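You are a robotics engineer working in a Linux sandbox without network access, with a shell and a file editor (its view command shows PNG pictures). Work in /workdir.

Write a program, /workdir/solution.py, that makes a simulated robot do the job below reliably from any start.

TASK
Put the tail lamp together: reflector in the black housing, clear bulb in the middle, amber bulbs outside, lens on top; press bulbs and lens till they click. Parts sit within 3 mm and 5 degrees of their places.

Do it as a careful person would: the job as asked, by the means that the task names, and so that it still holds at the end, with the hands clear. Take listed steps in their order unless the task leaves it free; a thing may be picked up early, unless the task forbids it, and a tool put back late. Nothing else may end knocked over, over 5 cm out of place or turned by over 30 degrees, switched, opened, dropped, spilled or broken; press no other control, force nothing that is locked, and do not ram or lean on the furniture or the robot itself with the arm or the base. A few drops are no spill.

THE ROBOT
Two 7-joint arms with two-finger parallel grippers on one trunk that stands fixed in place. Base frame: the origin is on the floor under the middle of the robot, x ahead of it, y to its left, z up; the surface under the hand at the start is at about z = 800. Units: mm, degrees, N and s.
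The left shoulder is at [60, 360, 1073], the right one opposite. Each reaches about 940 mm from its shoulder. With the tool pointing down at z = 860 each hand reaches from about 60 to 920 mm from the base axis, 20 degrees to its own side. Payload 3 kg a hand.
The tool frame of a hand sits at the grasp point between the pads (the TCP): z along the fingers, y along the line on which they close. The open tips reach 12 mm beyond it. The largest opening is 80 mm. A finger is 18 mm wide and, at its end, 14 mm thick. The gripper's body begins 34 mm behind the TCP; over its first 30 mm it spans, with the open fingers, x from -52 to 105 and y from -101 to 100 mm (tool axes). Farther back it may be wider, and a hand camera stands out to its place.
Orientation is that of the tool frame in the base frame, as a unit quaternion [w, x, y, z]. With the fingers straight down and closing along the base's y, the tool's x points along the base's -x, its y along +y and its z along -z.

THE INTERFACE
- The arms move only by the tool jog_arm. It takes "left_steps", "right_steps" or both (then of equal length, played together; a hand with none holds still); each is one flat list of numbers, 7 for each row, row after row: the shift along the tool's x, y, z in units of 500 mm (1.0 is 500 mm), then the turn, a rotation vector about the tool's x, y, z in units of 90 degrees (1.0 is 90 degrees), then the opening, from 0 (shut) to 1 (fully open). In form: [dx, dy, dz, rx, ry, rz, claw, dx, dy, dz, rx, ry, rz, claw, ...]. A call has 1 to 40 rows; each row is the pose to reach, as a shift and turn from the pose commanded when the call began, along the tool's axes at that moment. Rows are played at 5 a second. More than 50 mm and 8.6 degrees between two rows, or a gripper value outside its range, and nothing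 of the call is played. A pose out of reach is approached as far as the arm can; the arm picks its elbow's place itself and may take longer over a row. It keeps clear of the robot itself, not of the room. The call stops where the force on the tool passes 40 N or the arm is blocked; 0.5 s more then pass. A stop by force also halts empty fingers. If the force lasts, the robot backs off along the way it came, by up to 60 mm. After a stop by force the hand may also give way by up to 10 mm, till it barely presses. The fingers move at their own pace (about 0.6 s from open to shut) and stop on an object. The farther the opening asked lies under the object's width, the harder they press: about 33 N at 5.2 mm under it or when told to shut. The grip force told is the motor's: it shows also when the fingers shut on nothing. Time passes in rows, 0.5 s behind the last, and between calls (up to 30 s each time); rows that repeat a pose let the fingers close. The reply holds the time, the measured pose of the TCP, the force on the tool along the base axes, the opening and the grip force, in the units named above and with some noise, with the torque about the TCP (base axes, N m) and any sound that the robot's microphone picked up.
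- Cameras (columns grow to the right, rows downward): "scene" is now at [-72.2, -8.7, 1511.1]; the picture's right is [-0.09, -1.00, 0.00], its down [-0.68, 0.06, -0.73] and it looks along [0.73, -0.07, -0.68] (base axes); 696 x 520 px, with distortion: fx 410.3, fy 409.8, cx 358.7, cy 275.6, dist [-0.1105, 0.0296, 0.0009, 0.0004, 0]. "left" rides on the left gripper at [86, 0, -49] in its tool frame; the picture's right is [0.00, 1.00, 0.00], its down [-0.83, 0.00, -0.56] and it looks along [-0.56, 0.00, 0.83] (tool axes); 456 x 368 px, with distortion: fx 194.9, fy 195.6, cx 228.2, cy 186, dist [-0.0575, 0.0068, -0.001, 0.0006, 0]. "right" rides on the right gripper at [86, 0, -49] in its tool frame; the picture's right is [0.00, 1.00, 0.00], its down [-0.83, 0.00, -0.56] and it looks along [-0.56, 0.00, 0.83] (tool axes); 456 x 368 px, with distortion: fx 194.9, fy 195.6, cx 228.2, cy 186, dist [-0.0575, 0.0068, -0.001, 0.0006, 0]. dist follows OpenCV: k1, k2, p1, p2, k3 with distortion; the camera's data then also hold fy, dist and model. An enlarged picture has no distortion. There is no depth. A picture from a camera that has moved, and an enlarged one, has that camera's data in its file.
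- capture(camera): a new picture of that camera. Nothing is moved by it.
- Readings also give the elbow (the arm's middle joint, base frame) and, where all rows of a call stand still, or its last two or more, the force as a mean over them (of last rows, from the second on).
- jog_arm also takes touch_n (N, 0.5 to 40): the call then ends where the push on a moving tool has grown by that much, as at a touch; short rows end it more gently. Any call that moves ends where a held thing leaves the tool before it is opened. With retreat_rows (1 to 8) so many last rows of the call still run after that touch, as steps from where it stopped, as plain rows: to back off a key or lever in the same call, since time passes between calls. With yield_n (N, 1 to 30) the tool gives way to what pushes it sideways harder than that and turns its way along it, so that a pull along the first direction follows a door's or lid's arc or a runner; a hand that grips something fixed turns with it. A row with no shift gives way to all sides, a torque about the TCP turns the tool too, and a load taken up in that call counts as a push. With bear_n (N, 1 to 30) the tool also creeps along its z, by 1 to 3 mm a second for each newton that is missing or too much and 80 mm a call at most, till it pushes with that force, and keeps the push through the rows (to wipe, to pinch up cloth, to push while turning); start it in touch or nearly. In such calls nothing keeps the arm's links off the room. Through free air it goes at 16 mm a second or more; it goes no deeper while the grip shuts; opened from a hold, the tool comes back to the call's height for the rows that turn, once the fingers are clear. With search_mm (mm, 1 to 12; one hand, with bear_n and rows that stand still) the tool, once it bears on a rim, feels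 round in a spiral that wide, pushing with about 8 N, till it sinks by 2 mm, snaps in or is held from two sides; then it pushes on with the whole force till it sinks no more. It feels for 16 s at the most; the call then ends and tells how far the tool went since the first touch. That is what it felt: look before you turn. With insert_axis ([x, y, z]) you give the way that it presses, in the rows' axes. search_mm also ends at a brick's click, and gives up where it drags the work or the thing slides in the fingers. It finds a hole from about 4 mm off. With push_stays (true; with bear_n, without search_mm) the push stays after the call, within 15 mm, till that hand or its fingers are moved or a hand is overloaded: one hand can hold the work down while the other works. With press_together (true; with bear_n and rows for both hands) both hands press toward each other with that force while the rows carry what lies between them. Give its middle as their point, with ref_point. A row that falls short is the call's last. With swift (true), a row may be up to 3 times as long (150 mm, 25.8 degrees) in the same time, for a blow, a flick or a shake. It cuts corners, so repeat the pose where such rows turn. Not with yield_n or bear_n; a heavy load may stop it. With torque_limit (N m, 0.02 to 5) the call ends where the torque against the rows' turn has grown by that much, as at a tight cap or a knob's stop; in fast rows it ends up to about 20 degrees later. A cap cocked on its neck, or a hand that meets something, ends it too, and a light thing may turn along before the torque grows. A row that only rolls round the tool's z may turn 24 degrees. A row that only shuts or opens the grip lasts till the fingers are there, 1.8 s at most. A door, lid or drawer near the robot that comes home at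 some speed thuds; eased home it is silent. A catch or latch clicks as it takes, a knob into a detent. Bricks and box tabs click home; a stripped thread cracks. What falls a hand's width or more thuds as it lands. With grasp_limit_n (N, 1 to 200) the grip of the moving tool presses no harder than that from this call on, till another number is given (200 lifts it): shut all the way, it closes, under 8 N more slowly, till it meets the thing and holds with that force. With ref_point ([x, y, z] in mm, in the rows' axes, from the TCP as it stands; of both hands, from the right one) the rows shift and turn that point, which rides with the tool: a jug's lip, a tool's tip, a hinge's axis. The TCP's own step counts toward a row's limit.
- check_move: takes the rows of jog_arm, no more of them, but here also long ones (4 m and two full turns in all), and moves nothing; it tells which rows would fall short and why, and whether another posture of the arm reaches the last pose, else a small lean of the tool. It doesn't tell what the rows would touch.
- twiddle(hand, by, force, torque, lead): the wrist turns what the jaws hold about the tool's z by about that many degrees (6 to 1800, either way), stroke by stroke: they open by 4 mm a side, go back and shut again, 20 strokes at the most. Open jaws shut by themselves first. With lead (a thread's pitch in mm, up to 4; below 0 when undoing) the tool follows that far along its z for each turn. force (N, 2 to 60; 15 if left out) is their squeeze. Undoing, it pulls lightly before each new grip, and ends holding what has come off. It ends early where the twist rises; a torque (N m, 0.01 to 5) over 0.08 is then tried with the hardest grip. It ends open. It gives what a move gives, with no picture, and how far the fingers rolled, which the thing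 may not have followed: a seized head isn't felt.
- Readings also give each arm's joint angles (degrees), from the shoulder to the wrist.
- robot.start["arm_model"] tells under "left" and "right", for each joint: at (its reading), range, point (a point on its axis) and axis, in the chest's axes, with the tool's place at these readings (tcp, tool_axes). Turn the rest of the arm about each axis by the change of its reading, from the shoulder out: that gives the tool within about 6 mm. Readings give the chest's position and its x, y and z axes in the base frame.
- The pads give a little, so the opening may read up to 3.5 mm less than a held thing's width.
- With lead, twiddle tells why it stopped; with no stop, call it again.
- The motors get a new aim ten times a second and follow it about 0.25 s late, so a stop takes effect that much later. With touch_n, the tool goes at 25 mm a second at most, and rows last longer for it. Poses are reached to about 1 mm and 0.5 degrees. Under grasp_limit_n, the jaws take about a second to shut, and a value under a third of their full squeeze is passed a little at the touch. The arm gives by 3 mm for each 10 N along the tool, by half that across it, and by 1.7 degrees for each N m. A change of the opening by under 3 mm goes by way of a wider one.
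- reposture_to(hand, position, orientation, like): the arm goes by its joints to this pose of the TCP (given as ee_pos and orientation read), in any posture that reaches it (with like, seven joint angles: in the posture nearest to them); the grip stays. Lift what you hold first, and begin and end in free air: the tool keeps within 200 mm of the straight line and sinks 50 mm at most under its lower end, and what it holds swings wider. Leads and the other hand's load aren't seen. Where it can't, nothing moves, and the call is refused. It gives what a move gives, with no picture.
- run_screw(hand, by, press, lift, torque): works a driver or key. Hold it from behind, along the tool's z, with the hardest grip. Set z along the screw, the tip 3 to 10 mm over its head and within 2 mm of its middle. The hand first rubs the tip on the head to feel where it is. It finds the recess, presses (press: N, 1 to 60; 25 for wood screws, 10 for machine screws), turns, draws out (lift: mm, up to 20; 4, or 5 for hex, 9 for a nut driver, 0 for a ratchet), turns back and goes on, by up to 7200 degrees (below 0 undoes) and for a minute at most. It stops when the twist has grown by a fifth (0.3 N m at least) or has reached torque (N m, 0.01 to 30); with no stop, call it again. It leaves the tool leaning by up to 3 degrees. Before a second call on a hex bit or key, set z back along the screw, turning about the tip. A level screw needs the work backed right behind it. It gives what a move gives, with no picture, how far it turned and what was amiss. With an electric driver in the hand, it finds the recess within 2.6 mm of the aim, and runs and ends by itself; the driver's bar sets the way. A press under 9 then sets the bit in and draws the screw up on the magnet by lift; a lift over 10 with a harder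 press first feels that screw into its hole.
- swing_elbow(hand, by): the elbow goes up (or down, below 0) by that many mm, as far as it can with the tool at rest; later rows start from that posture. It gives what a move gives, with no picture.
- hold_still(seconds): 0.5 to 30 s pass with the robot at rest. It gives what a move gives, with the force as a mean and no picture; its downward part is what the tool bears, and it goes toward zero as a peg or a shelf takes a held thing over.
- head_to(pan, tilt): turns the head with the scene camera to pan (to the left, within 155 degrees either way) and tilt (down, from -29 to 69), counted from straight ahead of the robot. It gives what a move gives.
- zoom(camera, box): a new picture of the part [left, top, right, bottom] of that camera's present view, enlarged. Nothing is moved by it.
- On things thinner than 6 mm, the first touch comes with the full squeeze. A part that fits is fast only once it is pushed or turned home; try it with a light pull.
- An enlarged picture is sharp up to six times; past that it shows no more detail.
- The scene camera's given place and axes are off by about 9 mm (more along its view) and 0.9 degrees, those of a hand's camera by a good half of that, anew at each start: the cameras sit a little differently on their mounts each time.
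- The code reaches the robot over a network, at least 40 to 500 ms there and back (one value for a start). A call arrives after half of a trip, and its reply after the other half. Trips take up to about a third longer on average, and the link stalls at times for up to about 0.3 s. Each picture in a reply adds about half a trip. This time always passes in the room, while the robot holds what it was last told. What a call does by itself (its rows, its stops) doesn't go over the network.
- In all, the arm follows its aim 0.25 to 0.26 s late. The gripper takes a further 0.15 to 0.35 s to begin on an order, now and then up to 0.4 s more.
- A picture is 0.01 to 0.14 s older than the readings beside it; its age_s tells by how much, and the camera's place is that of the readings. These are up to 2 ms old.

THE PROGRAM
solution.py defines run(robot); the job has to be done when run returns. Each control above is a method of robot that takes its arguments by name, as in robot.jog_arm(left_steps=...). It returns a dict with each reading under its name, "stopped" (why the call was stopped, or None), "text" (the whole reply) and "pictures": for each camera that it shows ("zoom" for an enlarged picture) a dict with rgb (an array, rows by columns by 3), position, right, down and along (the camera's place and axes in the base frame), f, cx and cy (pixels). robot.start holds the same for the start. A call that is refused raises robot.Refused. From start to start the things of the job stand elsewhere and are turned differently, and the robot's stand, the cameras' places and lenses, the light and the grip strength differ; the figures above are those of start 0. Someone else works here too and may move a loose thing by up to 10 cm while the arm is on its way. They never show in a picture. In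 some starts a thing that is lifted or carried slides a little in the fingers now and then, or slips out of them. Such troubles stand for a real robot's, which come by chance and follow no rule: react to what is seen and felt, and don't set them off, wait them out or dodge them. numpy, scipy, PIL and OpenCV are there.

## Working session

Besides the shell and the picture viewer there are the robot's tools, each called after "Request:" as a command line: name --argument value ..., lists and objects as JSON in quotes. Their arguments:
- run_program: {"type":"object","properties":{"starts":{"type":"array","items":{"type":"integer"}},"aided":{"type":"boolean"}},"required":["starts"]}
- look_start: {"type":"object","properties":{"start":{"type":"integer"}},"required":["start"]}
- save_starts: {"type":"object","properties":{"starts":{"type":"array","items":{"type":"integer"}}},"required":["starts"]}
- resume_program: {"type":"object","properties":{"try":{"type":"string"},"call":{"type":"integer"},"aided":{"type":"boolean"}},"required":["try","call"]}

Start 0 reads:
time_s: 0.0
left_ee_pos: [515.9, 226.7, 1073.8]
left_orientation: [0.0, 0.0, 1.0, 0.0]
left_wrist_force: [-0.2, -0.4, 0.4]
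left_moment: [0.02, -0.01, 0.02]
left_opening: 80.0
left_finger_force: 0.0
left_joint angles: [9.0, -12.5, 7.0, 132.1, 1.7, 60.3, 14.9]
left_elbow: [69.1, 347.8, 1400.7]
right_ee_pos: [555.2, -212.3, 1131.1]
right_orientation: [0.0, 0.0, 1.0, 0.0]
right_wrist_force: [-0.9, -0.2, 0.2]
right_moment: [0.0, 0.03, -0.04]
right_opening: 79.7
right_finger_force: 0.0
right_joint angles: [10.6, -7.6, 5.7, 118.3, 0.8, 69.3, 16.0]
right_elbow: [95.1, -343.8, 1397.8]
chest position: [0.2, -0.1, 1073.3]
chest axes: [[1.0, -0.0002, 0.0], [0.0002, 1.0, 0.0], [0.0, 0.0, 1.0]]
head pan, tilt: [-5.4, 43.0]
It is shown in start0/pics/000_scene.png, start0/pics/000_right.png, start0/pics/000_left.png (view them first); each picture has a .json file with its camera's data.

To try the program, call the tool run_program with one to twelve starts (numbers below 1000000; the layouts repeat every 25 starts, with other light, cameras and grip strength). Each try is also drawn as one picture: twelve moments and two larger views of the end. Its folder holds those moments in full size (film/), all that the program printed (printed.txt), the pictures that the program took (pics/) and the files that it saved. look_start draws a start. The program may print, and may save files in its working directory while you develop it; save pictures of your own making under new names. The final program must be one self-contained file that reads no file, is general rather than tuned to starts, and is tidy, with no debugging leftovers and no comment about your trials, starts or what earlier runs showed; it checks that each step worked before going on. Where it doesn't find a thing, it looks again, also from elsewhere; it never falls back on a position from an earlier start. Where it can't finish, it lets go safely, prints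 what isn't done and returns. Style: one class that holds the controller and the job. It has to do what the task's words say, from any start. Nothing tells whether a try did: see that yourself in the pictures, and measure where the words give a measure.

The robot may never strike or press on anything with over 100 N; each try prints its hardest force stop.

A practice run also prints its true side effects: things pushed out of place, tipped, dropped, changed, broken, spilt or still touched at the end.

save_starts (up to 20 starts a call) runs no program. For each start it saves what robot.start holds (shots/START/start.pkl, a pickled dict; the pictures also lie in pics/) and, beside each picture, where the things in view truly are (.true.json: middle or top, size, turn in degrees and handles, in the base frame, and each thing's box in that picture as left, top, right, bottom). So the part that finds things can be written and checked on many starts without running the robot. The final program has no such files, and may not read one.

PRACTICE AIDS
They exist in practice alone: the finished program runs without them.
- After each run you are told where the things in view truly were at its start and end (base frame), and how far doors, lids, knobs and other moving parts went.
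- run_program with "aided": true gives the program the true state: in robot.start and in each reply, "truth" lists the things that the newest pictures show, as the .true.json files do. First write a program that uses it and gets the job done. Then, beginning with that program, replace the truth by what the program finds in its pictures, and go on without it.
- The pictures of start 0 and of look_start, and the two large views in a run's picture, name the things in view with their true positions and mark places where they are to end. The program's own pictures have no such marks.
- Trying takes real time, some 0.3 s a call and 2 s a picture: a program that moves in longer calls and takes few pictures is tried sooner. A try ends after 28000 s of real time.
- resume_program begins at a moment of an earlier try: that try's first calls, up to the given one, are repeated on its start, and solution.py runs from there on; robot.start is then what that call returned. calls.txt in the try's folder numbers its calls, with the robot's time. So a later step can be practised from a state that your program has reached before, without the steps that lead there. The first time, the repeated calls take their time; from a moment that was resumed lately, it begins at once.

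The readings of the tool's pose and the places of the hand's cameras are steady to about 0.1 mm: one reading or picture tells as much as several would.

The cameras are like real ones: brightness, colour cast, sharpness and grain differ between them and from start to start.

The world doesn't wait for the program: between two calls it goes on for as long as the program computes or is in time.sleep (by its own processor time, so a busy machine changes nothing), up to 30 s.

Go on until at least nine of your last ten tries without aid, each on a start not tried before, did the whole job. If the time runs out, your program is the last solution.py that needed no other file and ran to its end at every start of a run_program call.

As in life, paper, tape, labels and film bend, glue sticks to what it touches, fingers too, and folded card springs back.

```bash
cd /workdir; ls -laR . | head -50; cat start0/pics/*.json; nproc; free -g; python3 -V; pip list 2>/dev/null
```

```text
.:
total 16
drwxr-xr-x  4 agent agent 4096 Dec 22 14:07 .
drwxr-xr-x 22 root  root  4096 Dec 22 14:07 ..
drwxr-xr-x  2 agent agent 4096 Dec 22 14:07 pics
drwxr-xr-x  3 agent agent 4096 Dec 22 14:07 start0

./pics:
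total 8
drwxr-xr-x 2 agent agent 4096 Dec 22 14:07 .
drwxr-xr-x 4 agent agent 4096 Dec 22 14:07 ..

./start0:
total 12
drwxr-xr-x 3 agent agent 4096 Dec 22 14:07 .
drwxr-xr-x 4 agent agent 4096 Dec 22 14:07 ..
drwxr-xr-x 2 agent agent 4096 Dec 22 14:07 pics

./start0/pics:
total 956
drwxr-xr-x 2 agent agent   4096 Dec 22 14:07 .
drwxr-xr-x 3 agent agent   4096 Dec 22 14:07 ..
-rw-r--r-- 1 agent agent    271 Jan  1  1970 000_left.json
-rw-r--r-- 1 agent agent 224571 Jan  1  1970 000_left.png
-rw-r--r-- 1 agent agent    273 Jan  1  1970 000_right.json
-rw-r--r-- 1 agent agent 246954 Jan  1  1970 000_right.png
-rw-r--r-- 1 agent agent    273 Jan  1  1970 000_scene.json
-rw-r--r-- 1 agent agent 480869 Jan  1  1970 000_scene.png
{"position": [428.6, 227.7, 1123.5], "right": [0.0014, 1.0, -0.0007], "down": [0.8271, -0.0008, 0.562], "along": [0.562, -0.0013, -0.8271], "f": 194.9, "cx": 228.2, "cy": 186.0, "fy": 195.6, "dist": [-0.0575, 0.0068, -0.001, 0.0006, 0], "model": "radial", "age_s": 0.029}{"position": [469.4, -213.0, 1180.4], "right": [0.0017, 1.0, -0.0005], "down": [0.8271, -0.0011, 0.5621], "along": [0.5621, -0.0014, -0.8271], "f": 194.9, "cx": 228.2, "cy": 186.0, "fy": 195.6, "dist": [-0.0575, 0.0068, -0.001, 0.0006, 0], "model": "radial", "age_s": 0.05}{"position": [-72.2, -8.7, 1511.1], "right": [-0.0938, -0.9956, 0.0], "down": [-0.6796, 0.064, -0.7308], "along": [0.7275, -0.0686, -0.6826], "f": 410.3, "cx": 358.7, "cy": 275.6, "fy": 409.8, "dist": [-0.1105, 0.0296, 0.0009, 0.0004, 0], "model": "radial", "age_s": 0.042}2
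               total        used        free      shared  buff/cache   available
Mem:               3           0           3           0           0           3
Swap:              0           0           0
Python 3.13.15
```

View /workdir/start0/pics/000_scene.png

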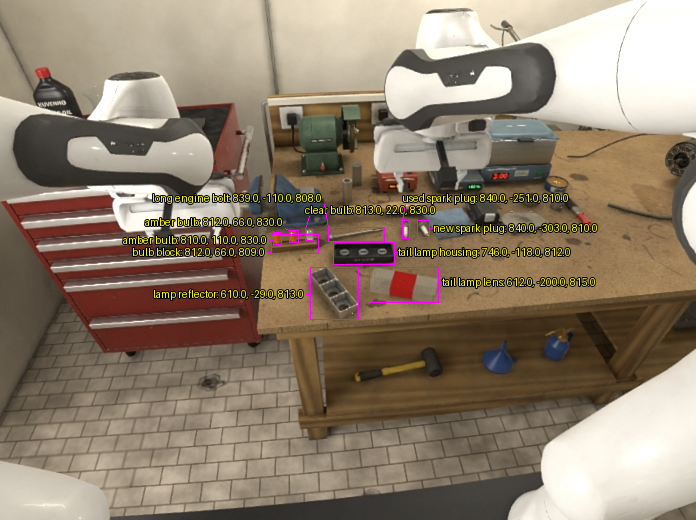

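View /workdir/start0/pics/000_right.png

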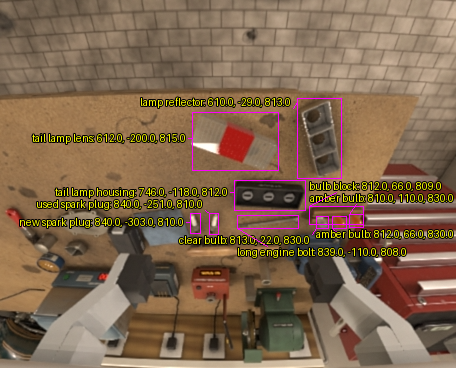

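View /workdir/start0/pics/000_left.png

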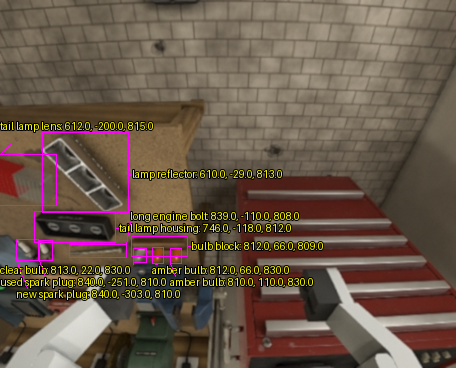

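Request:
save_starts --starts '[0,1,2,3,4,5,6,7,8,9,10,11,12,13,14]'

```text
shots/0: start.pkl, pics/000_scene.true.json, pics/000_right.true.json, pics/000_left.true.json
shots/1: start.pkl, pics/000_scene.true.json, pics/000_right.true.json, pics/000_left.true.json
shots/2: start.pkl, pics/000_scene.true.json, pics/000_right.true.json, pics/000_left.true.json
shots/3: start.pkl, pics/000_scene.true.json, pics/000_right.true.json, pics/000_left.true.json
shots/4: start.pkl, pics/000_scene.true.json, pics/000_right.true.json, pics/000_left.true.json
shots/5: start.pkl, pics/000_scene.true.json, pics/000_right.true.json, pics/000_left.true.json
shots/6: start.pkl, pics/000_scene.true.json, pics/000_right.true.json, pics/000_left.true.json
shots/7: start.pkl, pics/000_scene.true.json, pics/000_right.true.json, pics/000_left.true.json
shots/8: start.pkl, pics/000_scene.true.json, pics/000_right.true.json, pics/000_left.true.json
shots/9: start.pkl, pics/000_scene.true.json, pics/000_right.true.json, pics/000_left.true.json
shots/10: start.pkl, pics/000_scene.true.json, pics/000_right.true.json, pics/000_left.true.json
shots/11: start.pkl, pics/000_scene.true.json, pics/000_right.true.json, pics/000_left.true.json
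shots/12: start.pkl, pics/000_scene.true.json, pics/000_right.true.json, pics/000_left.true.json
shots/13: start.pkl, pics/000_scene.true.json, pics/000_right.true.json, pics/000_left.true.json
shots/14: start.pkl, pics/000_scene.true.json, pics/000_right.true.json, pics/000_left.true.json
```

```bash
cd /workdir; python3 -c "
import numpy, scipy, PIL, cv2
print(numpy.__version__, scipy.__version__, PIL.__version__, cv2.__version__)
"; python3 -c "import matplotlib" ; python3 -c "import mujoco"; python3 -c "import sklearn"; python3 -c "import torch"; which gcc g++
```

```text
2.3.5 1.16.1 12.3.0 4.12.0Traceback (most recent call last):
  File "<string>", line 1, in <module>
    import matplotlib
ModuleNotFoundError: No module named 'matplotlib'
Traceback (most recent call last):
  File "<string>", line 1, in <module>
    import sklearn
ModuleNotFoundError: No module named 'sklearn'
Traceback (most recent call last):
  File "<string>", line 1, in <module>
    import torch
ModuleNotFoundError: No module named 'torch'
which: no gcc in (/usr/local/sbin:/usr/local/bin:/usr/sbin:/usr/bin:/sbin:/bin)
which: no g++ in (/usr/local/sbin:/usr/local/bin:/usr/sbin:/usr/bin:/sbin:/bin)
```

```bash
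cd /workdir; ls -R shots/0; cat shots/0/pics/000_scene.true.json; echo; python3 -c "
import pickle
d=pickle.load(open('shots/0/start.pkl','rb'))
for k,v in d.items():
    if k=='pictures':
        for c,p in v.items():
            print(c,{a:(b.shape if a=='rgb' else b) for a,b in p.items()})
    else: print(k,repr(v))
"
```

```text
shots/0:
pics
start.pkl

shots/0/pics:
000_left.json
000_left.png
000_left.true.json
000_right.json
000_right.png
000_right.true.json
000_scene.json
000_scene.png
000_scene.true.json
{"time_s": 0.0, "things": [{"name": "tail lamp housing", "centre": [746.0, -118.0, 812.0], "size": [160.0, 58.0, 24.0], "yaw": -94.0, "tilt": 0, "foot_top_z": [800.0, 824.0], "box": [333, 242, 394, 264]}, {"name": "lamp reflector", "centre": [610.0, -29.0, 813.0], "size": [151.0, 49.0, 26.0], "yaw": -155.0, "tilt": 0, "foot_top_z": [800.0, 826.0], "box": [310, 267, 358, 319]}, {"name": "amber bulb", "centre": [812.0, 66.0, 830.0], "size": [20.0, 20.0, 41.0], "yaw": -88.0, "tilt": 0, "foot_top_z": [810.0, 851.0], "box": [289, 230, 298, 242]}, {"name": "clear bulb", "centre": [813.0, 22.0, 830.0], "size": [20.0, 20.0, 41.0], "yaw": -88.0, "tilt": 0, "foot_top_z": [810.0, 851.0], "box": [305, 229, 313, 240]}, {"name": "amber bulb", "centre": [810.0, 110.0, 830.0], "size": [20.0, 20.0, 41.0], "yaw": -88.0, "tilt": 0, "foot_top_z": [810.0, 851.0], "box": [273, 232, 281, 244]}, {"name": "tail lamp lens", "centre": [612.0, -200.0, 815.0], "size": [160.0, 58.0, 31.0], "yaw": -112.0, "tilt": 0, "foot_top_z": [800.0, 831.0], "box": [369, 267, 438, 302]}, {"name": "bulb block", "centre": [812.0, 66.0, 809.0], "size": [124.0, 44.0, 18.0], "yaw": -88.0, "tilt": 0, "foot_top_z": [800.0, 818.0], "box": [271, 234, 318, 253]}, {"name": "used spark plug", "centre": [840.0, -251.0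, 810.0], "size": [24.0, 21.0, 75.0], "yaw": -102.0, "tilt": 90, "foot_top_z": [800.0, 821.0], "box": [402, 220, 409, 238]}, {"name": "new spark plug", "centre": [840.0, -303.0, 810.0], "size": [24.0, 21.0, 75.0], "yaw": -82.0, "tilt": 90, "foot_top_z": [800.0, 821.0], "box": [417, 220, 429, 237]}, {"name": "long engine bolt", "centre": [839.0, -110.0, 808.0], "size": [160.0, 17.0, 20.0], "yaw": -80.0, "tilt": 30, "foot_top_z": [795.0, 821.0], "box": [328, 227, 384, 241]}]}
stopped None
text 'time_s: 0.0\nleft_ee_pos: [515.9, 226.7, 1073.8]\nleft_orientation: [0.0, 0.0, 1.0, 0.0]\nleft_wrist_force: [-0.2, -0.4, 0.4]\nleft_moment: [0.02, -0.01, 0.02]\nleft_opening: 80.0\nleft_finger_force: 0.0\nleft_joint angles: [9.0, -12.5, 7.0, 132.1, 1.7, 60.3, 14.9]\nleft_elbow: [69.1, 347.8, 1400.7]\nright_ee_pos: [555.2, -212.3, 1131.1]\nright_orientation: [0.0, 0.0, 1.0, 0.0]\nright_wrist_force: [-0.9, -0.2, 0.2]\nright_moment: [0.0, 0.03, -0.04]\nright_opening: 79.7\nright_finger_force: 0.0\nright_joint angles: [10.6, -7.6, 5.7, 118.3, 0.8, 69.3, 16.0]\nright_elbow: [95.1, -343.8, 1397.8]\nchest position: [0.2, -0.1, 1073.3]\nchest axes: [[1.0, -0.0002, 0.0], [0.0002, 1.0, 0.0], [0.0, 0.0, 1.0]]\nhead pan, tilt: [-5.4, 43.0]'
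time_s 0.0
left_ee_pos [515.9, 226.7, 1073.8]
left_orientation [0.0, 0.0, 1.0, 0.0]
left_wrist_force [-0.2, -0.4, 0.4]
left_moment [0.02, -0.01, 0.02]
left_opening 80.0
left_finger_force 0.0
left_joint angles [9.0, -12.5, 7.0, 132.1, 1.7, 60.3, 14.9]
left_elbow [69.1, 347.8, 1400.7]
right_ee_pos [555.2, -212.3, 1131.1]
right_orientation [0.0, 0.0, 1.0, 0.0]
right_wrist_force [-0.9, -0.2, 0.2]
right_moment [0.0, 0.03, -0.04]
right_opening 79.7
right_finger_force 0.0
right_joint angles [10.6, -7.6, 5.7, 118.3, 0.8, 69.3, 16.0]
right_elbow [95.1, -343.8, 1397.8]
chest position [0.2, -0.1, 1073.3]
chest axes [[1.0, -0.0002, 0.0], [0.0002, 1.0, 0.0], [0.0, 0.0, 1.0]]
head pan, tilt [-5.4, 43.0]
scene {'position': array([ -72.2,   -8.7, 1511.1]), 'right': array([-0.0938, -0.9956,  0.    ]), 'down': array([-0.6796,  0.064 , -0.7308]), 'along': array([ 0.7275, -0.0686, -0.6826]), 'f': 410.3, 'cx': 358.7, 'cy': 275.6, 'fy': 409.8, 'dist': array([-0.1105,  0.0296,  0.0009,  0.0004,  0.    ]), 'model': 'radial', 'age_s': 0.042, 'rgb': (520, 696, 3)}
right {'position': array([ 469.4, -213. , 1180.4]), 'right': array([ 1.7e-03,  1.0e+00, -5.0e-04]), 'down': array([ 0.8271, -0.0011,  0.5621]), 'along': array([ 0.5621, -0.0014, -0.8271]), 'f': 194.9, 'cx': 228.2, 'cy': 186.0, 'fy': 195.6, 'dist': array([-0.0575,  0.0068, -0.001 ,  0.0006,  0.    ]), 'model': 'radial', 'age_s': 0.05, 'rgb': (368, 456, 3)}
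left {'position': array([ 428.6,  227.7, 1123.5]), 'right': array([ 1.4e-03,  1.0e+00, -7.0e-04]), 'down': array([ 8.271e-01, -8.000e-04,  5.620e-01]), 'along': array([ 0.562 , -0.0013, -0.8271]), 'f': 194.9, 'cx': 228.2, 'cy': 186.0, 'fy': 195.6, 'dist': array([-0.0575,  0.0068, -0.001 ,  0.0006,  0.    ]), 'model': 'radial', 'age_s': 0.029, 'rgb': (368, 456, 3)}
arm_model {'left': {'at': [8.98, -12.55, 6.98, 132.14, 1.74, 60.34, 14.92], 'range': [[-164.0, 164.0], [-99.0, 99.0], [-164.0, 164.0], [6.0, 174.0], [-164.0, 164.0], [-33.0, 179.0], [-209.0, 119.0]], 'point': [[60.0, 360.0, 0.0], [60.0, 360.0, 0.0], [-7.8, 370.7, 308.5], [69.6, 348.3, 326.2], [430.8, 249.4, 207.8], [430.8, 249.4, 207.8], [515.8, 226.8, 100.8]], 'axis': [[0.0, 0.0, -1.0], [0.156, 0.9878, 0.0], [0.2146, -0.0339, -0.9761], [0.272, 0.9619, 0.0264], [-0.8396, 0.2239, 0.495], [0.2577, 0.9662, 0.0001], [0.0001, -0.0001, 1.0]], 'slides': [False, False, False, False, False, False, False], 'tcp': [515.8, 226.8, 0.8], 'tool_axes': [[-1.0, 0.0002, 0.0001], [0.0002, 1.0, 0.0001], [-0.0001, 0.0001, -1.0]]}, 'right': {'at': [10.6, -7.56, 5.73, 118.27, 0.81, 69.27, 16.01], 'range': [[-164.0, 164.0], [-99.0, 99.0], [-164.0, 164.0], [6.0, 174.0], [-164.0, 164.0], [-33.0, 179.0], [-209.0, 119.0]], 'point': [[60.0, -360.0, 0.0], [60.0, -360.0, 0.0], [19.1, -367.7, 313.3], [97.6, -344.6, 324.1], [470.6, -236.5, 265.2], [470.6, -236.5, 265.2], [555.1, -212.2, 158.2]], 'axis': [[0.0, 0.0, 1.0], [-0.184, 0.9829, 0.0], [-0.1294, -0.0242, 0.9913], [-0.2804, 0.9598, -0.0131], [0.899, 0.2577, -0.3541], [-0.2756, 0.9613, 0.0], [-0.0001, 0.0, -1.0]], 'slides': [False, False, False, False, False, False, False], 'tcp': [555.1, -212.2, 58.2], 'tool_axes': [[-1.0, 0.0002, 0.0001], [0.0002, 1.0, 0.0], [-0.0001, 0.0, -1.0]]}}
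```

Request:
look_start --start 1

```text
time_s: 0.0
left_ee_pos: [410.5, 591.3, 1123.1]
left_orientation: [0.0, 0.0, 1.0, 0.0]
left_wrist_force: [0.0, -1.0, -0.3]
left_moment: [0.0, -0.01, -0.02]
left_opening: 80.2
left_finger_force: 0.0
left_joint angles: [-32.7, -24.4, -0.6, 136.0, -0.3, 68.4, -33.2]
left_elbow: [14.6, 331.8, 1396.1]
right_ee_pos: [503.1, -261.6, 1114.7]
right_orientation: [0.0, 0.0, 1.0, 0.0]
right_wrist_force: [0.0, -0.2, 0.2]
right_moment: [-0.02, 0.01, -0.01]
right_opening: 80.1
right_finger_force: 0.1
right_joint angles: [5.6, -18.1, 6.3, 131.5, 2.1, 66.5, 10.8]
right_elbow: [38.4, -353.8, 1400.5]
chest position: [0.1, -0.2, 1072.9]
chest axes: [[1.0, 0.0, 0.0], [0.0, 1.0, 0.0], [0.0, 0.0, 1.0]]
head pan, tilt: [-11.2, 47.6]
pictures: runs/002_start1/pics/000_scene.png, runs/002_start1/pics/000_right.png, runs/002_start1/pics/000_left.png
```

Request:
save_starts --starts '[15,16,17,18,19,20,21,22,23,24]'

```text
shots/15: start.pkl, pics/000_scene.true.json, pics/000_right.true.json, pics/000_left.true.json
shots/16: start.pkl, pics/000_scene.true.json, pics/000_right.true.json, pics/000_left.true.json
shots/17: start.pkl, pics/000_scene.true.json, pics/000_right.true.json, pics/000_left.true.json
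shots/18: start.pkl, pics/000_scene.true.json, pics/000_right.true.json, pics/000_left.true.json
shots/19: start.pkl, pics/000_scene.true.json, pics/000_right.true.json, pics/000_left.true.json
shots/20: start.pkl, pics/000_scene.true.json, pics/000_right.true.json, pics/000_left.true.json
shots/21: start.pkl, pics/000_scene.true.json, pics/000_right.true.json, pics/000_left.true.json
shots/22: start.pkl, pics/000_scene.true.json, pics/000_right.true.json, pics/000_left.true.json
shots/23: start.pkl, pics/000_scene.true.json, pics/000_right.true.json, pics/000_left.true.json
shots/24: start.pkl, pics/000_scene.true.json, pics/000_right.true.json, pics/000_left.true.json
```

```bash
cd /workdir; cat > sum.py <<'E'
import json,pickle,glob
for s in range(25):
    d=pickle.load(open(f'shots/{s}/start.pkl','rb'))
    th={}
    for c in ['scene','left','right']:
        for t in json.load(open(f'shots/{s}/pics/000_{c}.true.json'))['things']:
            th.setdefault((t['name'],tuple(t['centre'])),[t,[]])[1].append(c[0])
    print('==',s,d['left_ee_pos'],d['right_ee_pos'],d['head pan, tilt'])
    for k,(t,c) in th.items(): print('   ',t['name'],t['centre'],t['size'],t['yaw'],t['tilt'],t['foot_top_z'],''.join(c))
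E
python3 sum.py
```

```text
== 0 [515.9, 226.7, 1073.8] [555.2, -212.3, 1131.1] [-5.4, 43.0]
    tail lamp housing [746.0, -118.0, 812.0] [160.0, 58.0, 24.0] -94.0 0 [800.0, 824.0] slr
    lamp reflector [610.0, -29.0, 813.0] [151.0, 49.0, 26.0] -155.0 0 [800.0, 826.0] slr
    amber bulb [812.0, 66.0, 830.0] [20.0, 20.0, 41.0] -88.0 0 [810.0, 851.0] slr
    clear bulb [813.0, 22.0, 830.0] [20.0, 20.0, 41.0] -88.0 0 [810.0, 851.0] slr
    amber bulb [810.0, 110.0, 830.0] [20.0, 20.0, 41.0] -88.0 0 [810.0, 851.0] slr
    tail lamp lens [612.0, -200.0, 815.0] [160.0, 58.0, 31.0] -112.0 0 [800.0, 831.0] slr
    bulb block [812.0, 66.0, 809.0] [124.0, 44.0, 18.0] -88.0 0 [800.0, 818.0] slr
    used spark plug [840.0, -251.0, 810.0] [24.0, 21.0, 75.0] -102.0 90 [800.0, 821.0] slr
    new spark plug [840.0, -303.0, 810.0] [24.0, 21.0, 75.0] -82.0 90 [800.0, 821.0] slr
    long engine bolt [839.0, -110.0, 808.0] [160.0, 17.0, 20.0] -80.0 30 [795.0, 821.0] slr
== 1 [410.5, 591.3, 1123.1] [503.1, -261.6, 1114.7] [-11.2, 47.6]
    tail lamp housing [695.0, -226.0, 812.0] [160.0, 58.0, 24.0] 84.0 0 [800.0, 824.0] slr
    lamp reflector [586.0, -62.0, 813.0] [151.0, 49.0, 26.0] -91.0 0 [800.0, 826.0] slr
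    amber bulb [752.0, -39.0, 830.0] [20.0, 20.0, 41.0] -108.0 0 [810.0, 851.0] slr
    clear bulb [738.0, -81.0, 830.0] [20.0, 20.0, 41.0] -108.0 0 [810.0, 851.0] slr
    amber bulb [765.0, 3.0, 830.0] [20.0, 20.0, 41.0] -108.0 0 [810.0, 851.0] slr
    tail lamp lens [586.0, -258.0, 815.0] [160.0, 58.0, 31.0] 102.0 0 [800.0, 831.0] slr
== 2 [614.9, 187.6, 1146.7] [599.7, -255.2, 1042.5] [-8.1, 43.0]
    tail lamp housing [752.0, -153.0, 812.0] [160.0, 58.0, 24.0] -87.0 0 [800.0, 824.0] slr
    lamp reflector [605.0, 31.0, 813.0] [151.0, 49.0, 26.0] -72.0 0 [800.0, 826.0] slr
    amber bulb [803.0, 66.0, 830.0] [20.0, 20.0, 41.0] -94.0 0 [810.0, 851.0] slr
    clear bulb [801.0, 23.0, 830.0] [20.0, 20.0, 41.0] -94.0 0 [810.0, 851.0] slr
    amber bulb [806.0, 110.0, 830.0] [20.0, 20.0, 41.0] -94.0 0 [810.0, 851.0] slr
    tail lamp lens [671.0, -322.0, 815.0] [160.0, 58.0, 31.0] 166.0 0 [800.0, 831.0] slr
    used spark plug [840.0, -251.0, 810.0] [24.0, 21.0, 75.0] -102.0 90 [800.0, 821.0] slr
    new spark plug [840.0, -303.0, 810.0] [24.0, 21.0, 75.0] -82.0 90 [800.0, 821.0] slr
    long engine bolt [839.0, -110.0, 808.0] [160.0, 17.0, 20.0] -80.0 30 [795.0, 821.0] slrTraceback (most recent call last):
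  File "/workdir/sum.py", line 9, in <module>
    for k,(t,c) in th.items(): print('   ',t['name'],t['centre'],t['size'],t['yaw'],t['tilt'],t['foot_top_z'],''.join(c))
                                                                 ~^^^^^^^^
KeyError: 'size'
```

View /workdir/runs/002_start1/pics/000_scene.png

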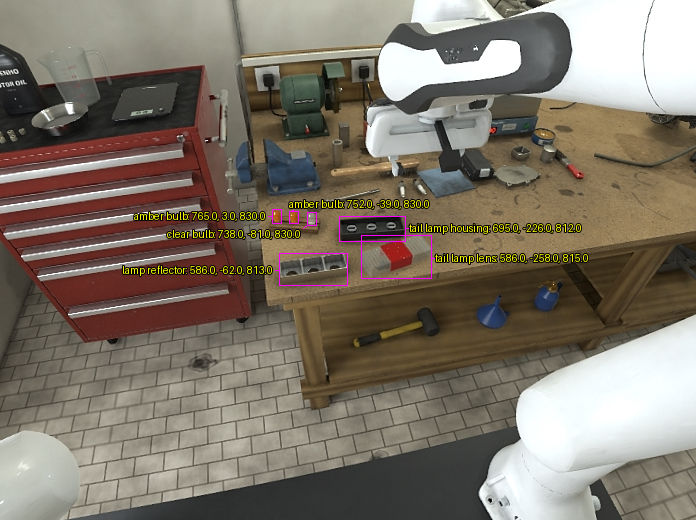

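```bash
cd /workdir; cat > sum.py <<'E'
import json,pickle,glob
for s in range(25):
    d=pickle.load(open(f'shots/{s}/start.pkl','rb'))
    th={}
    for c in ['scene','left','right']:
        for t in json.load(open(f'shots/{s}/pics/000_{c}.true.json'))['things']:
            th.setdefault((t['name'],tuple(t.get('centre',[]))),[t,[]])[1].append(c[0])
    print('==',s,d['left_ee_pos'],d['right_ee_pos'],d['head pan, tilt'])
    for k,(t,c) in th.items():
        if 'size' not in t: print('   ',t); continue
        if 'spark' in t['name'] or 'bolt' in t['name']: continue
        print('   ',t['name'],[int(x) for x in t['centre']],t['yaw'],''.join(c), (t['size'],t['tilt']) if t['tilt'] else '', end=';')
    print()
E
python3 sum.py
python3 -c "
import cv2,numpy as np
ims=[cv2.imread(f'shots/{s}/pics/000_scene.png')[130:370,150:550] for s in range(25)]
cv2.imwrite('/tmp/all.png',np.vstack([np.hstack(ims[i*5:i*5+5]) for i in range(5)]))
"
```

```text
== 0 [515.9, 226.7, 1073.8] [555.2, -212.3, 1131.1] [-5.4, 43.0]
    tail lamp housing [746, -118, 812] -94.0 slr ;    lamp reflector [610, -29, 813] -155.0 slr ;    amber bulb [812, 66, 830] -88.0 slr ;    clear bulb [813, 22, 830] -88.0 slr ;    amber bulb [810, 110, 830] -88.0 slr ;    tail lamp lens [612, -200, 815] -112.0 slr ;    bulb block [812, 66, 809] -88.0 slr ;
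== 1 [410.5, 591.3, 1123.1] [503.1, -261.6, 1114.7] [-11.2, 47.6]
    tail lamp housing [695, -226, 812] 84.0 slr ;    lamp reflector [586, -62, 813] -91.0 slr ;    amber bulb [752, -39, 830] -108.0 slr ;    clear bulb [738, -81, 830] -108.0 slr ;    amber bulb [765, 3, 830] -108.0 slr ;    tail lamp lens [586, -258, 815] 102.0 slr ;
== 2 [614.9, 187.6, 1146.7] [599.7, -255.2, 1042.5] [-8.1, 43.0]
    tail lamp housing [752, -153, 812] -87.0 slr ;    lamp reflector [605, 31, 813] -72.0 slr ;    amber bulb [803, 66, 830] -94.0 slr ;    clear bulb [801, 23, 830] -94.0 slr ;    amber bulb [806, 110, 830] -94.0 slr ;    tail lamp lens [671, -322, 815] 166.0 slr ;    {'name': 'blue rag', 'centre': [866.0, -392.0, 803.0], 'corners': [[940.0, -448.0, 805.0], [921.0, -320.0, 804.0], [794.0, -336.0, 803.0], [814.0, -464.0, 803.0]], 'top_z': 806.0, 'own_corners': [[794.0, -336.0, 803.0], [814.0, -464.0, 803.0], [940.0, -448.0, 805.0], [921.0, -320.0, 804.0]], 'lies_open': 1.0, 'box': [403, 219, 451, 243]}
    wire brush [930, -200, 820] -87.0 slr ;    {'name': 'battery pack latch', 'centre': [844.0, -500.0, 831.0], 'handles': [[839.0, -500.0, 836.0]], 'moves': 'turns', 'axis': [0.0, 1.0, 0.0], 'pivot': [845.0, -500.0, 819.0], 'now': -0.0, 'shut_open': [0.0, 14.0], 'box': [454, 221, 463, 229]}
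    bulb block [803, 66, 809] -94.0 slr ;    {'name': 'vice jaw', 'centre': [950.0, 144.0, 868.0], 'moves': 'slides', 'axis': [0.0, 1.0, 0.0], 'now': 36.0, 'shut_open': [0.0, 60.0], 'box': [260, 194, 286, 227]}
    battery pack [900, -500, 822] -90.0 slr ([72.0, 44.0, 112.0], 90);    {'name': 'vice handle', 'centre': [950.0, 153.0, 852.0], 'handles': [[890.0, 215.0, 852.0]], 'moves': 'turns', 'axis': [0.0, 1.0, 0.0], 'pivot': [950.0, 206.0, 852.0], 'now': 3240.0, 'shut_open': [0.0, 5400.0], 'box': [251, 205, 323, 234]}

== 3 [570.6, 281.5, 1071.6] [631.0, -290.0, 1117.3] [0.5, 42.1]
    tail lamp housing [756, -69, 812] -101.0 slr ;    lamp reflector [636, 86, 813] -85.0 slr ;    amber bulb [817, 103, 830] -76.0 slr ;    clear bulb [828, 60, 830] -76.0 slr ;    amber bulb [806, 146, 830] -76.0 slr ;    tail lamp lens [655, -141, 815] -96.0 slr ;    bulb block [817, 103, 809] -76.0 slr ;    {'name': 'battery pack latch', 'centre': [894.0, -450.0, 831.0], 'handles': [[889.0, -450.0, 836.0]], 'moves': 'turns', 'axis': [0.0, 1.0, 0.0], 'pivot': [895.0, -450.0, 819.0], 'now': -0.0, 'shut_open': [0.0, 14.0], 'box': [501, 224, 512, 232]}
    {'name': 'blue rag', 'centre': [916.0, -342.0, 803.0], 'corners': [[990.0, -398.0, 805.0], [971.0, -270.0, 804.0], [844.0, -286.0, 803.0], [864.0, -414.0, 803.0]], 'top_z': 806.0, 'own_corners': [[844.0, -286.0, 803.0], [864.0, -414.0, 803.0], [990.0, -398.0, 805.0], [971.0, -270.0, 804.0]], 'lies_open': 1.0, 'box': [443, 217, 495, 246]}

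== 4 [644.3, 261.4, 1056.0] [573.6, -230.5, 1074.7] [-10.2, 41.8]
    tail lamp housing [770, -117, 812] -89.0 slr ;    lamp reflector [673, 38, 813] 73.0 slr ;    amber bulb [793, 79, 830] -68.0 slr ;    clear bulb [810, 38, 830] -68.0 slr ;    amber bulb [777, 120, 830] -68.0 slr ;    tail lamp lens [763, -301, 815] -65.0 slr ;    bulb block [793, 79, 809] -68.0 slr ;    {'name': 'vice jaw', 'centre': [1000.0, 194.0, 868.0], 'moves': 'slides', 'axis': [0.0, 1.0, 0.0], 'now': 36.0, 'shut_open': [0.0, 60.0], 'box': [238, 199, 265, 232]}
    {'name': 'vice handle', 'centre': [1000.0, 203.0, 852.0], 'handles': [[940.0, 265.0, 852.0]], 'moves': 'turns', 'axis': [0.0, 1.0, 0.0], 'pivot': [1000.0, 256.0, 852.0], 'now': 3240.0, 'shut_open': [0.0, 5400.0], 'box': [230, 211, 301, 240]}

== 5 [578.1, 169.8, 1103.0] [440.4, -282.1, 1041.5] [-17.9, 50.3]
    tail lamp housing [746, -209, 812] -87.0 slr ;    lamp reflector [658, -98, 813] 92.0 slr ;    amber bulb [779, -35, 830] -94.0 slr ;    clear bulb [776, -79, 830] -94.0 slr ;    amber bulb [783, 9, 830] -94.0 slr ;    tail lamp lens [659, -407, 815] -103.0 slr ;    bulb block [779, -35, 809] -94.0 slr ;
== 6 [622.9, 304.4, 1072.5] [522.4, -216.0, 1099.6] [-2.2, 40.9]
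    tail lamp housing [770, -144, 812] -60.0 slr ;    lamp reflector [648, 93, 813] -87.0 slr ;    amber bulb [764, 88, 830] -105.0 slr ;    clear bulb [752, 45, 830] -105.0 slr ;    amber bulb [775, 130, 830] -105.0 slr ;    tail lamp lens [660, -214, 815] -90.0 slr ;    bulb block [764, 88, 809] -105.0 slr ;    {'name': 'vice jaw', 'centre': [1000.0, 194.0, 868.0], 'moves': 'slides', 'axis': [0.0, 1.0, 0.0], 'now': 36.0, 'shut_open': [0.0, 60.0], 'box': [285, 198, 309, 228]}
    {'name': 'vice handle', 'centre': [1000.0, 203.0, 852.0], 'handles': [[940.0, 265.0, 852.0]], 'moves': 'turns', 'axis': [0.0, 1.0, 0.0], 'pivot': [1000.0, 256.0, 852.0], 'now': 3240.0, 'shut_open': [0.0, 5400.0], 'box': [276, 209, 343, 235]}

== 7 [648.7, 220.6, 1073.2] [460.8, -239.1, 1047.5] [-9.9, 42.9]
    tail lamp housing [723, -123, 812] -88.0 slr ;    lamp reflector [628, 4, 813] -87.0 slr ;    amber bulb [795, 60, 830] -61.0 slr ;    clear bulb [817, 22, 830] -61.0 slr ;    amber bulb [774, 99, 830] -61.0 slr ;    tail lamp lens [596, -199, 815] -105.0 slr ;    bulb block [795, 60, 809] -61.0 slr ;    {'name': 'vice jaw', 'centre': [950.0, 144.0, 868.0], 'moves': 'slides', 'axis': [0.0, 1.0, 0.0], 'now': 36.0, 'shut_open': [0.0, 60.0], 'box': [259, 201, 284, 233]}
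    {'name': 'vice handle', 'centre': [950.0, 153.0, 852.0], 'handles': [[890.0, 215.0, 852.0]], 'moves': 'turns', 'axis': [0.0, 1.0, 0.0], 'pivot': [950.0, 206.0, 852.0], 'now': 3240.0, 'shut_open': [0.0, 5400.0], 'box': [251, 213, 320, 241]}

== 8 [610.6, 236.4, 1096.2] [557.1, -195.6, 1055.9] [-10.7, 44.3]
    tail lamp housing [753, -101, 812] 140.0 slr ;    lamp reflector [615, -136, 813] 122.0 slr ;    amber bulb [700, 71, 830] -39.0 slr ;    clear bulb [734, 43, 830] -39.0 slr ;    amber bulb [666, 99, 830] -39.0 slr ;    tail lamp lens [751, -325, 815] -58.0 slr ;    {'name': 'vice jaw', 'centre': [711.0, 208.0, 868.0], 'moves': 'slides', 'axis': [-0.71, 0.71, 0.0], 'now': 36.0, 'shut_open': [0.0, 60.0], 'box': [218, 243, 255, 281]}
    {'name': 'vice handle', 'centre': [705.0, 214.0, 852.0], 'handles': [[619.0, 216.0, 852.0]], 'moves': 'turns', 'axis': [-0.71, 0.71, 0.0], 'pivot': [667.0, 252.0, 852.0], 'now': 3240.0, 'shut_open': [0.0, 5400.0], 'box': [204, 266, 242, 293]}
    {'name': 'parts scale tare button', 'centre': [671.0, 509.0, 979.0], 'handles': [[671.0, 509.0, 981.0]], 'moves': 'slides', 'axis': [0.0, 0.0, -1.0], 'now': -0.0, 'shut_open': [0.0, 2.0], 'box': [115, 252, 122, 257]}
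    bulb block [700, 71, 809] -39.0 slr ;    parts scale [693, 608, 969] -45.0 slr ;    drive boss [933, 85, 837] -45.0 slr ;
== 9 [568.7, 209.1, 1146.7] [464.2, -222.0, 1079.1] [-3.2, 41.4]
    tail lamp housing [793, -98, 812] -92.0 slr ;    lamp reflector [676, -59, 813] -122.0 slr ;    amber bulb [799, 103, 830] -116.0 slr ;    clear bulb [780, 63, 830] -116.0 slr ;    amber bulb [819, 142, 830] -116.0 slr ;    tail lamp lens [685, -241, 815] 112.0 slr ;    bulb block [799, 103, 809] -116.0 slr ;
== 10 [606.1, 225.3, 1094.0] [484.7, -226.8, 1048.4] [-3.4, 43.1]
    tail lamp housing [731, -115, 812] -89.0 slr ;    lamp reflector [561, 13, 813] 82.0 slr ;    amber bulb [647, 95, 830] -84.0 slr ;    clear bulb [652, 51, 830] -84.0 slr ;    amber bulb [642, 139, 830] -84.0 slr ;    tail lamp lens [640, -181, 815] 100.0 slr ;    bulb block [647, 95, 809] -84.0 slr ;    {'name': 'vice jaw', 'centre': [950.0, 194.0, 868.0], 'moves': 'slides', 'axis': [0.0, 1.0, 0.0], 'now': 36.0, 'shut_open': [0.0, 60.0], 'box': [249, 178, 281, 214]}
    {'name': 'vice handle', 'centre': [950.0, 203.0, 852.0], 'handles': [[890.0, 265.0, 852.0]], 'moves': 'turns', 'axis': [0.0, 1.0, 0.0], 'pivot': [950.0, 256.0, 852.0], 'now': 3240.0, 'shut_open': [0.0, 5400.0], 'box': [238, 188, 327, 224]}

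== 11 [452.3, 277.0, 1055.0] [537.5, -213.7, 1068.9] [-1.7, 43.6]
    tail lamp housing [721, -61, 812] -82.0 slr ;    lamp reflector [591, 124, 813] -74.0 slr ;    amber bulb [699, 150, 830] -68.0 slr ;    clear bulb [715, 109, 830] -68.0 slr ;    amber bulb [682, 191, 830] -68.0 slr ;    tail lamp lens [600, -96, 815] -85.0 slr ;    bulb block [699, 150, 809] -68.0 slr ;    {'name': 'blue rag', 'centre': [866.0, -292.0, 803.0], 'corners': [[940.0, -348.0, 805.0], [921.0, -220.0, 804.0], [794.0, -236.0, 803.0], [814.0, -364.0, 803.0]], 'top_z': 806.0, 'own_corners': [[794.0, -236.0, 803.0], [814.0, -364.0, 803.0], [940.0, -348.0, 805.0], [921.0, -220.0, 804.0]], 'lies_open': 1.0, 'box': [416, 209, 470, 241]}
    {'name': 'battery pack latch', 'centre': [844.0, -400.0, 831.0], 'handles': [[839.0, -400.0, 836.0]], 'moves': 'turns', 'axis': [0.0, 1.0, 0.0], 'pivot': [845.0, -400.0, 819.0], 'now': -0.0, 'shut_open': [0.0, 14.0]}

== 12 [533.1, 172.7, 1064.3] [541.9, -272.2, 1129.3] [-12.2, 43.5]
    tail lamp housing [731, -150, 812] 73.0 slr ;    lamp reflector [647, 31, 813] -95.0 slr ;    amber bulb [740, 38, 830] -95.0 slr ;    clear bulb [736, -6, 830] -95.0 slr ;    amber bulb [744, 82, 830] -95.0 slr ;    tail lamp lens [605, -242, 815] 71.0 slr ;    bulb block [740, 38, 809] -95.0 slr ;
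== 13 [571.9, 184.8, 1066.9] [501.6, -192.7, 1046.5] [-9.1, 33.8]
    tail lamp housing [762, -145, 812] -92.0 slr ;    lamp reflector [643, -34, 813] -93.0 slr ;    amber bulb [799, 50, 830] -72.0 slr ;    clear bulb [813, 8, 830] -72.0 slr ;    amber bulb [786, 92, 830] -72.0 slr ;    tail lamp lens [743, -361, 815] 31.0 slr ;    bulb block [799, 50, 809] -72.0 slr ;
== 14 [589.9, 297.3, 1078.1] [587.1, -225.6, 1122.7] [-10.8, 41.7]
    tail lamp housing [781, -107, 812] -101.0 slr ;    lamp reflector [670, -14, 813] 112.0 slr ;    amber bulb [810, 65, 830] -73.0 slr ;    clear bulb [823, 23, 830] -73.0 slr ;    amber bulb [798, 107, 830] -73.0 slr ;    tail lamp lens [636, -220, 815] -86.0 slr ;    bulb block [810, 65, 809] -73.0 slr ;
== 15 [652.9, 168.7, 1096.5] [464.6, -328.7, 1145.0] [-12.8, 39.9]
    tail lamp housing [776, -228, 812] 88.0 slr ;    lamp reflector [685, -68, 813] -100.0 slr ;    amber bulb [775, -13, 830] -96.0 slr ;    clear bulb [771, -57, 830] -96.0 slr ;    amber bulb [780, 30, 830] -96.0 slr ;    tail lamp lens [648, -263, 815] -82.0 slr ;    bulb block [775, -13, 809] -96.0 slr ;    {'name': 'vice jaw', 'centre': [1000.0, 94.0, 868.0], 'moves': 'slides', 'axis': [0.0, 1.0, 0.0], 'now': 36.0, 'shut_open': [0.0, 60.0], 'box': [249, 216, 276, 249]}
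    {'name': 'vice handle', 'centre': [1000.0, 103.0, 852.0], 'handles': [[940.0, 165.0, 852.0]], 'moves': 'turns', 'axis': [0.0, 1.0, 0.0], 'pivot': [1000.0, 156.0, 852.0], 'now': 3240.0, 'shut_open': [0.0, 5400.0], 'box': [242, 229, 313, 258]}

== 16 [496.3, 230.5, 1117.4] [560.5, -171.3, 1079.5] [-1.4, 43.3]
    tail lamp housing [734, -81, 812] -90.0 slr ;    lamp reflector [607, -13, 813] -173.0 slr ;    amber bulb [782, 102, 830] -75.0 slr ;    clear bulb [793, 60, 830] -75.0 slr ;    amber bulb [771, 145, 830] -75.0 slr ;    tail lamp lens [635, -200, 815] 78.0 slr ;    bulb block [782, 102, 809] -75.0 slr ;    {'name': 'blue rag', 'centre': [866.0, -342.0, 803.0], 'corners': [[940.0, -398.0, 805.0], [921.0, -270.0, 804.0], [794.0, -286.0, 803.0], [814.0, -414.0, 803.0]], 'top_z': 806.0, 'own_corners': [[794.0, -286.0, 803.0], [814.0, -414.0, 803.0], [940.0, -398.0, 805.0], [921.0, -270.0, 804.0]], 'lies_open': 1.0, 'box': [447, 208, 506, 242]}

== 17 [639.6, 110.8, 1065.1] [562.8, -318.6, 1054.5] [-9.2, 43.3]
    tail lamp housing [732, -266, 812] -107.0 slr ;    lamp reflector [603, -90, 813] -84.0 slr ;    amber bulb [764, -56, 830] -79.0 slr ;    clear bulb [773, -99, 830] -79.0 slr ;    amber bulb [756, -13, 830] -79.0 slr ;    tail lamp lens [575, -269, 815] 91.0 slr ;    bulb block [764, -56, 809] -79.0 slr ;    {'name': 'vice jaw', 'centre': [950.0, 44.0, 868.0], 'moves': 'slides', 'axis': [0.0, 1.0, 0.0], 'now': 36.0, 'shut_open': [0.0, 60.0], 'box': [277, 200, 303, 224]}
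    {'name': 'vice handle', 'centre': [950.0, 53.0, 852.0], 'handles': [[890.0, 115.0, 852.0]], 'moves': 'turns', 'axis': [0.0, 1.0, 0.0], 'pivot': [950.0, 106.0, 852.0], 'now': 3240.0, 'shut_open': [0.0, 5400.0], 'box': [267, 202, 342, 234]}
    {'name': 'blue rag', 'centre': [866.0, -492.0, 803.0], 'corners': [[940.0, -548.0, 805.0], [921.0, -420.0, 804.0], [794.0, -436.0, 803.0], [814.0, -564.0, 803.0]], 'top_z': 806.0, 'own_corners': [[794.0, -436.0, 803.0], [814.0, -564.0, 803.0], [940.0, -548.0, 805.0], [921.0, -420.0, 804.0]], 'lies_open': 1.0, 'box': [430, 208, 478, 238]}
    wire brush [930, -300, 820] -87.0 slr ;
== 18 [511.2, 189.2, 1066.5] [531.1, -223.0, 1081.3] [-9.6, 42.3]
    tail lamp housing [732, -165, 812] -84.0 slr ;    lamp reflector [628, 35, 813] -86.0 slr ;    amber bulb [710, 68, 830] -92.0 slr ;    clear bulb [709, 24, 830] -92.0 slr ;    amber bulb [711, 112, 830] -92.0 slr ;    tail lamp lens [614, -250, 815] -71.0 slr ;    bulb block [710, 68, 809] -92.0 slr ;
== 19 [579.4, 263.5, 1108.4] [485.0, -207.4, 1061.4] [-0.1, 41.3]
    tail lamp housing [754, -105, 812] -102.0 slr ;    lamp reflector [644, 70, 813] -76.0 slr ;    amber bulb [752, 77, 830] -104.0 slr ;    clear bulb [741, 34, 830] -104.0 slr ;    amber bulb [763, 119, 830] -104.0 slr ;    tail lamp lens [642, -114, 815] -86.0 slr ;    bulb block [752, 77, 809] -104.0 slr ;
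== 20 [505.7, 153.5, 1118.9] [495.7, -391.0, 1111.5] [-8.4, 42.7]
    tail lamp housing [737, -247, 812] -85.0 slr ;    lamp reflector [601, -83, 813] -91.0 slr ;    amber bulb [724, -75, 830] -104.0 slr ;    clear bulb [713, -118, 830] -104.0 slr ;    amber bulb [735, -33, 830] -104.0 slr ;    tail lamp lens [639, -270, 815] -97.0 slr ;    bulb block [724, -75, 809] -104.0 slr ;
== 21 [522.0, 251.7, 1137.0] [613.5, -233.4, 1069.1] [-6.4, 43.2]
    tail lamp housing [711, -161, 812] -80.0 slr ;    lamp reflector [631, 87, 813] 81.0 slr ;    amber bulb [770, 109, 830] -88.0 slr ;    clear bulb [772, 65, 830] -88.0 slr ;    amber bulb [769, 153, 830] -88.0 slr ;    tail lamp lens [590, -143, 815] -83.0 slr ;    {'name': 'blue rag', 'centre': [866.0, -342.0, 803.0], 'corners': [[940.0, -398.0, 805.0], [921.0, -270.0, 804.0], [794.0, -286.0, 803.0], [814.0, -414.0, 803.0]], 'top_z': 806.0, 'own_corners': [[794.0, -286.0, 803.0], [814.0, -414.0, 803.0], [940.0, -398.0, 805.0], [921.0, -270.0, 804.0]], 'lies_open': 1.0, 'box': [413, 202, 472, 236]}
    {'name': 'battery pack latch', 'centre': [844.0, -450.0, 831.0], 'handles': [[839.0, -450.0, 836.0]], 'moves': 'turns', 'axis': [0.0, 1.0, 0.0], 'pivot': [845.0, -450.0, 819.0], 'now': -0.0, 'shut_open': [0.0, 14.0], 'box': [478, 208, 489, 217]}
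    wire brush [930, -150, 820] -87.0 slr ;    bulb block [770, 109, 809] -88.0 slr ;    battery pack [900, -450, 822] -90.0 slr ([72.0, 44.0, 112.0], 90);
== 22 [566.5, 165.7, 1105.3] [509.5, -270.8, 1055.8] [-15.6, 34.5]
    tail lamp housing [722, -177, 812] -78.0 slr ;    lamp reflector [596, 24, 813] -103.0 slr ;    amber bulb [714, 33, 830] -108.0 slr ;    clear bulb [701, -8, 830] -108.0 slr ;    amber bulb [728, 75, 830] -108.0 slr ;    tail lamp lens [606, -170, 815] -103.0 slr ;    bulb block [714, 33, 809] -108.0 slr ;
== 23 [547.3, 247.0, 1040.5] [530.6, -167.6, 1146.6] [0.5, 41.3]
    tail lamp housing [769, -21, 812] -80.0 slr ;    lamp reflector [643, 105, 813] -113.0 slr ;    amber bulb [772, 156, 830] -59.0 slr ;    clear bulb [795, 118, 830] -59.0 slr ;    amber bulb [749, 193, 830] -59.0 slr ;    tail lamp lens [636, -131, 815] -97.0 slr ;    bulb block [772, 156, 809] -59.0 slr ;
== 24 [533.6, 161.5, 1119.0] [528.9, -258.2, 1039.4] [-8.4, 45.3]
    tail lamp housing [657, -116, 812] -96.0 slr ;    lamp reflector [538, 17, 813] -123.0 slr ;    amber bulb [657, 56, 830] -96.0 slr ;    clear bulb [652, 12, 830] -96.0 slr ;    amber bulb [661, 100, 830] -96.0 slr ;    tail lamp lens [571, -302, 815] 103.0 slr ;    bulb block [657, 56, 809] -96.0 slr ;    {'name': 'blue rag', 'centre': [766.0, -392.0, 803.0], 'corners': [[840.0, -448.0, 805.0], [821.0, -320.0, 804.0], [694.0, -336.0, 803.0], [714.0, -464.0, 803.0]], 'top_z': 806.0, 'own_corners': [[694.0, -336.0, 803.0], [714.0, -464.0, 803.0], [840.0, -448.0, 805.0], [821.0, -320.0, 804.0]], 'lies_open': 1.0, 'box': [403, 224, 454, 254]}
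    wire brush [830, -200, 820] -87.0 slr ;    {'name': 'battery pack latch', 'centre': [745.0, -500.0, 831.0], 'handles': [[739.0, -500.0, 836.0]], 'moves': 'turns', 'axis': [0.0, 1.0, 0.0], 'pivot': [745.0, -500.0, 819.0], 'now': -0.0, 'shut_open': [0.0, 14.0], 'box': [459, 228, 468, 236]}
    {'name': 'vice jaw', 'centre': [850.0, 144.0, 868.0], 'moves': 'slides', 'axis': [0.0, 1.0, 0.0], 'now': 36.0, 'shut_open': [0.0, 60.0], 'box': [246, 197, 275, 233]}
    {'name': 'vice handle', 'centre': [850.0, 153.0, 852.0], 'handles': [[790.0, 215.0, 852.0]], 'moves': 'turns', 'axis': [0.0, 1.0, 0.0], 'pivot': [850.0, 206.0, 852.0], 'now': 3240.0, 'shut_open': [0.0, 5400.0], 'box': [236, 209, 316, 244]}
    battery pack [800, -500, 822] -90.0 slr ([72.0, 44.0, 112.0], 90);
```

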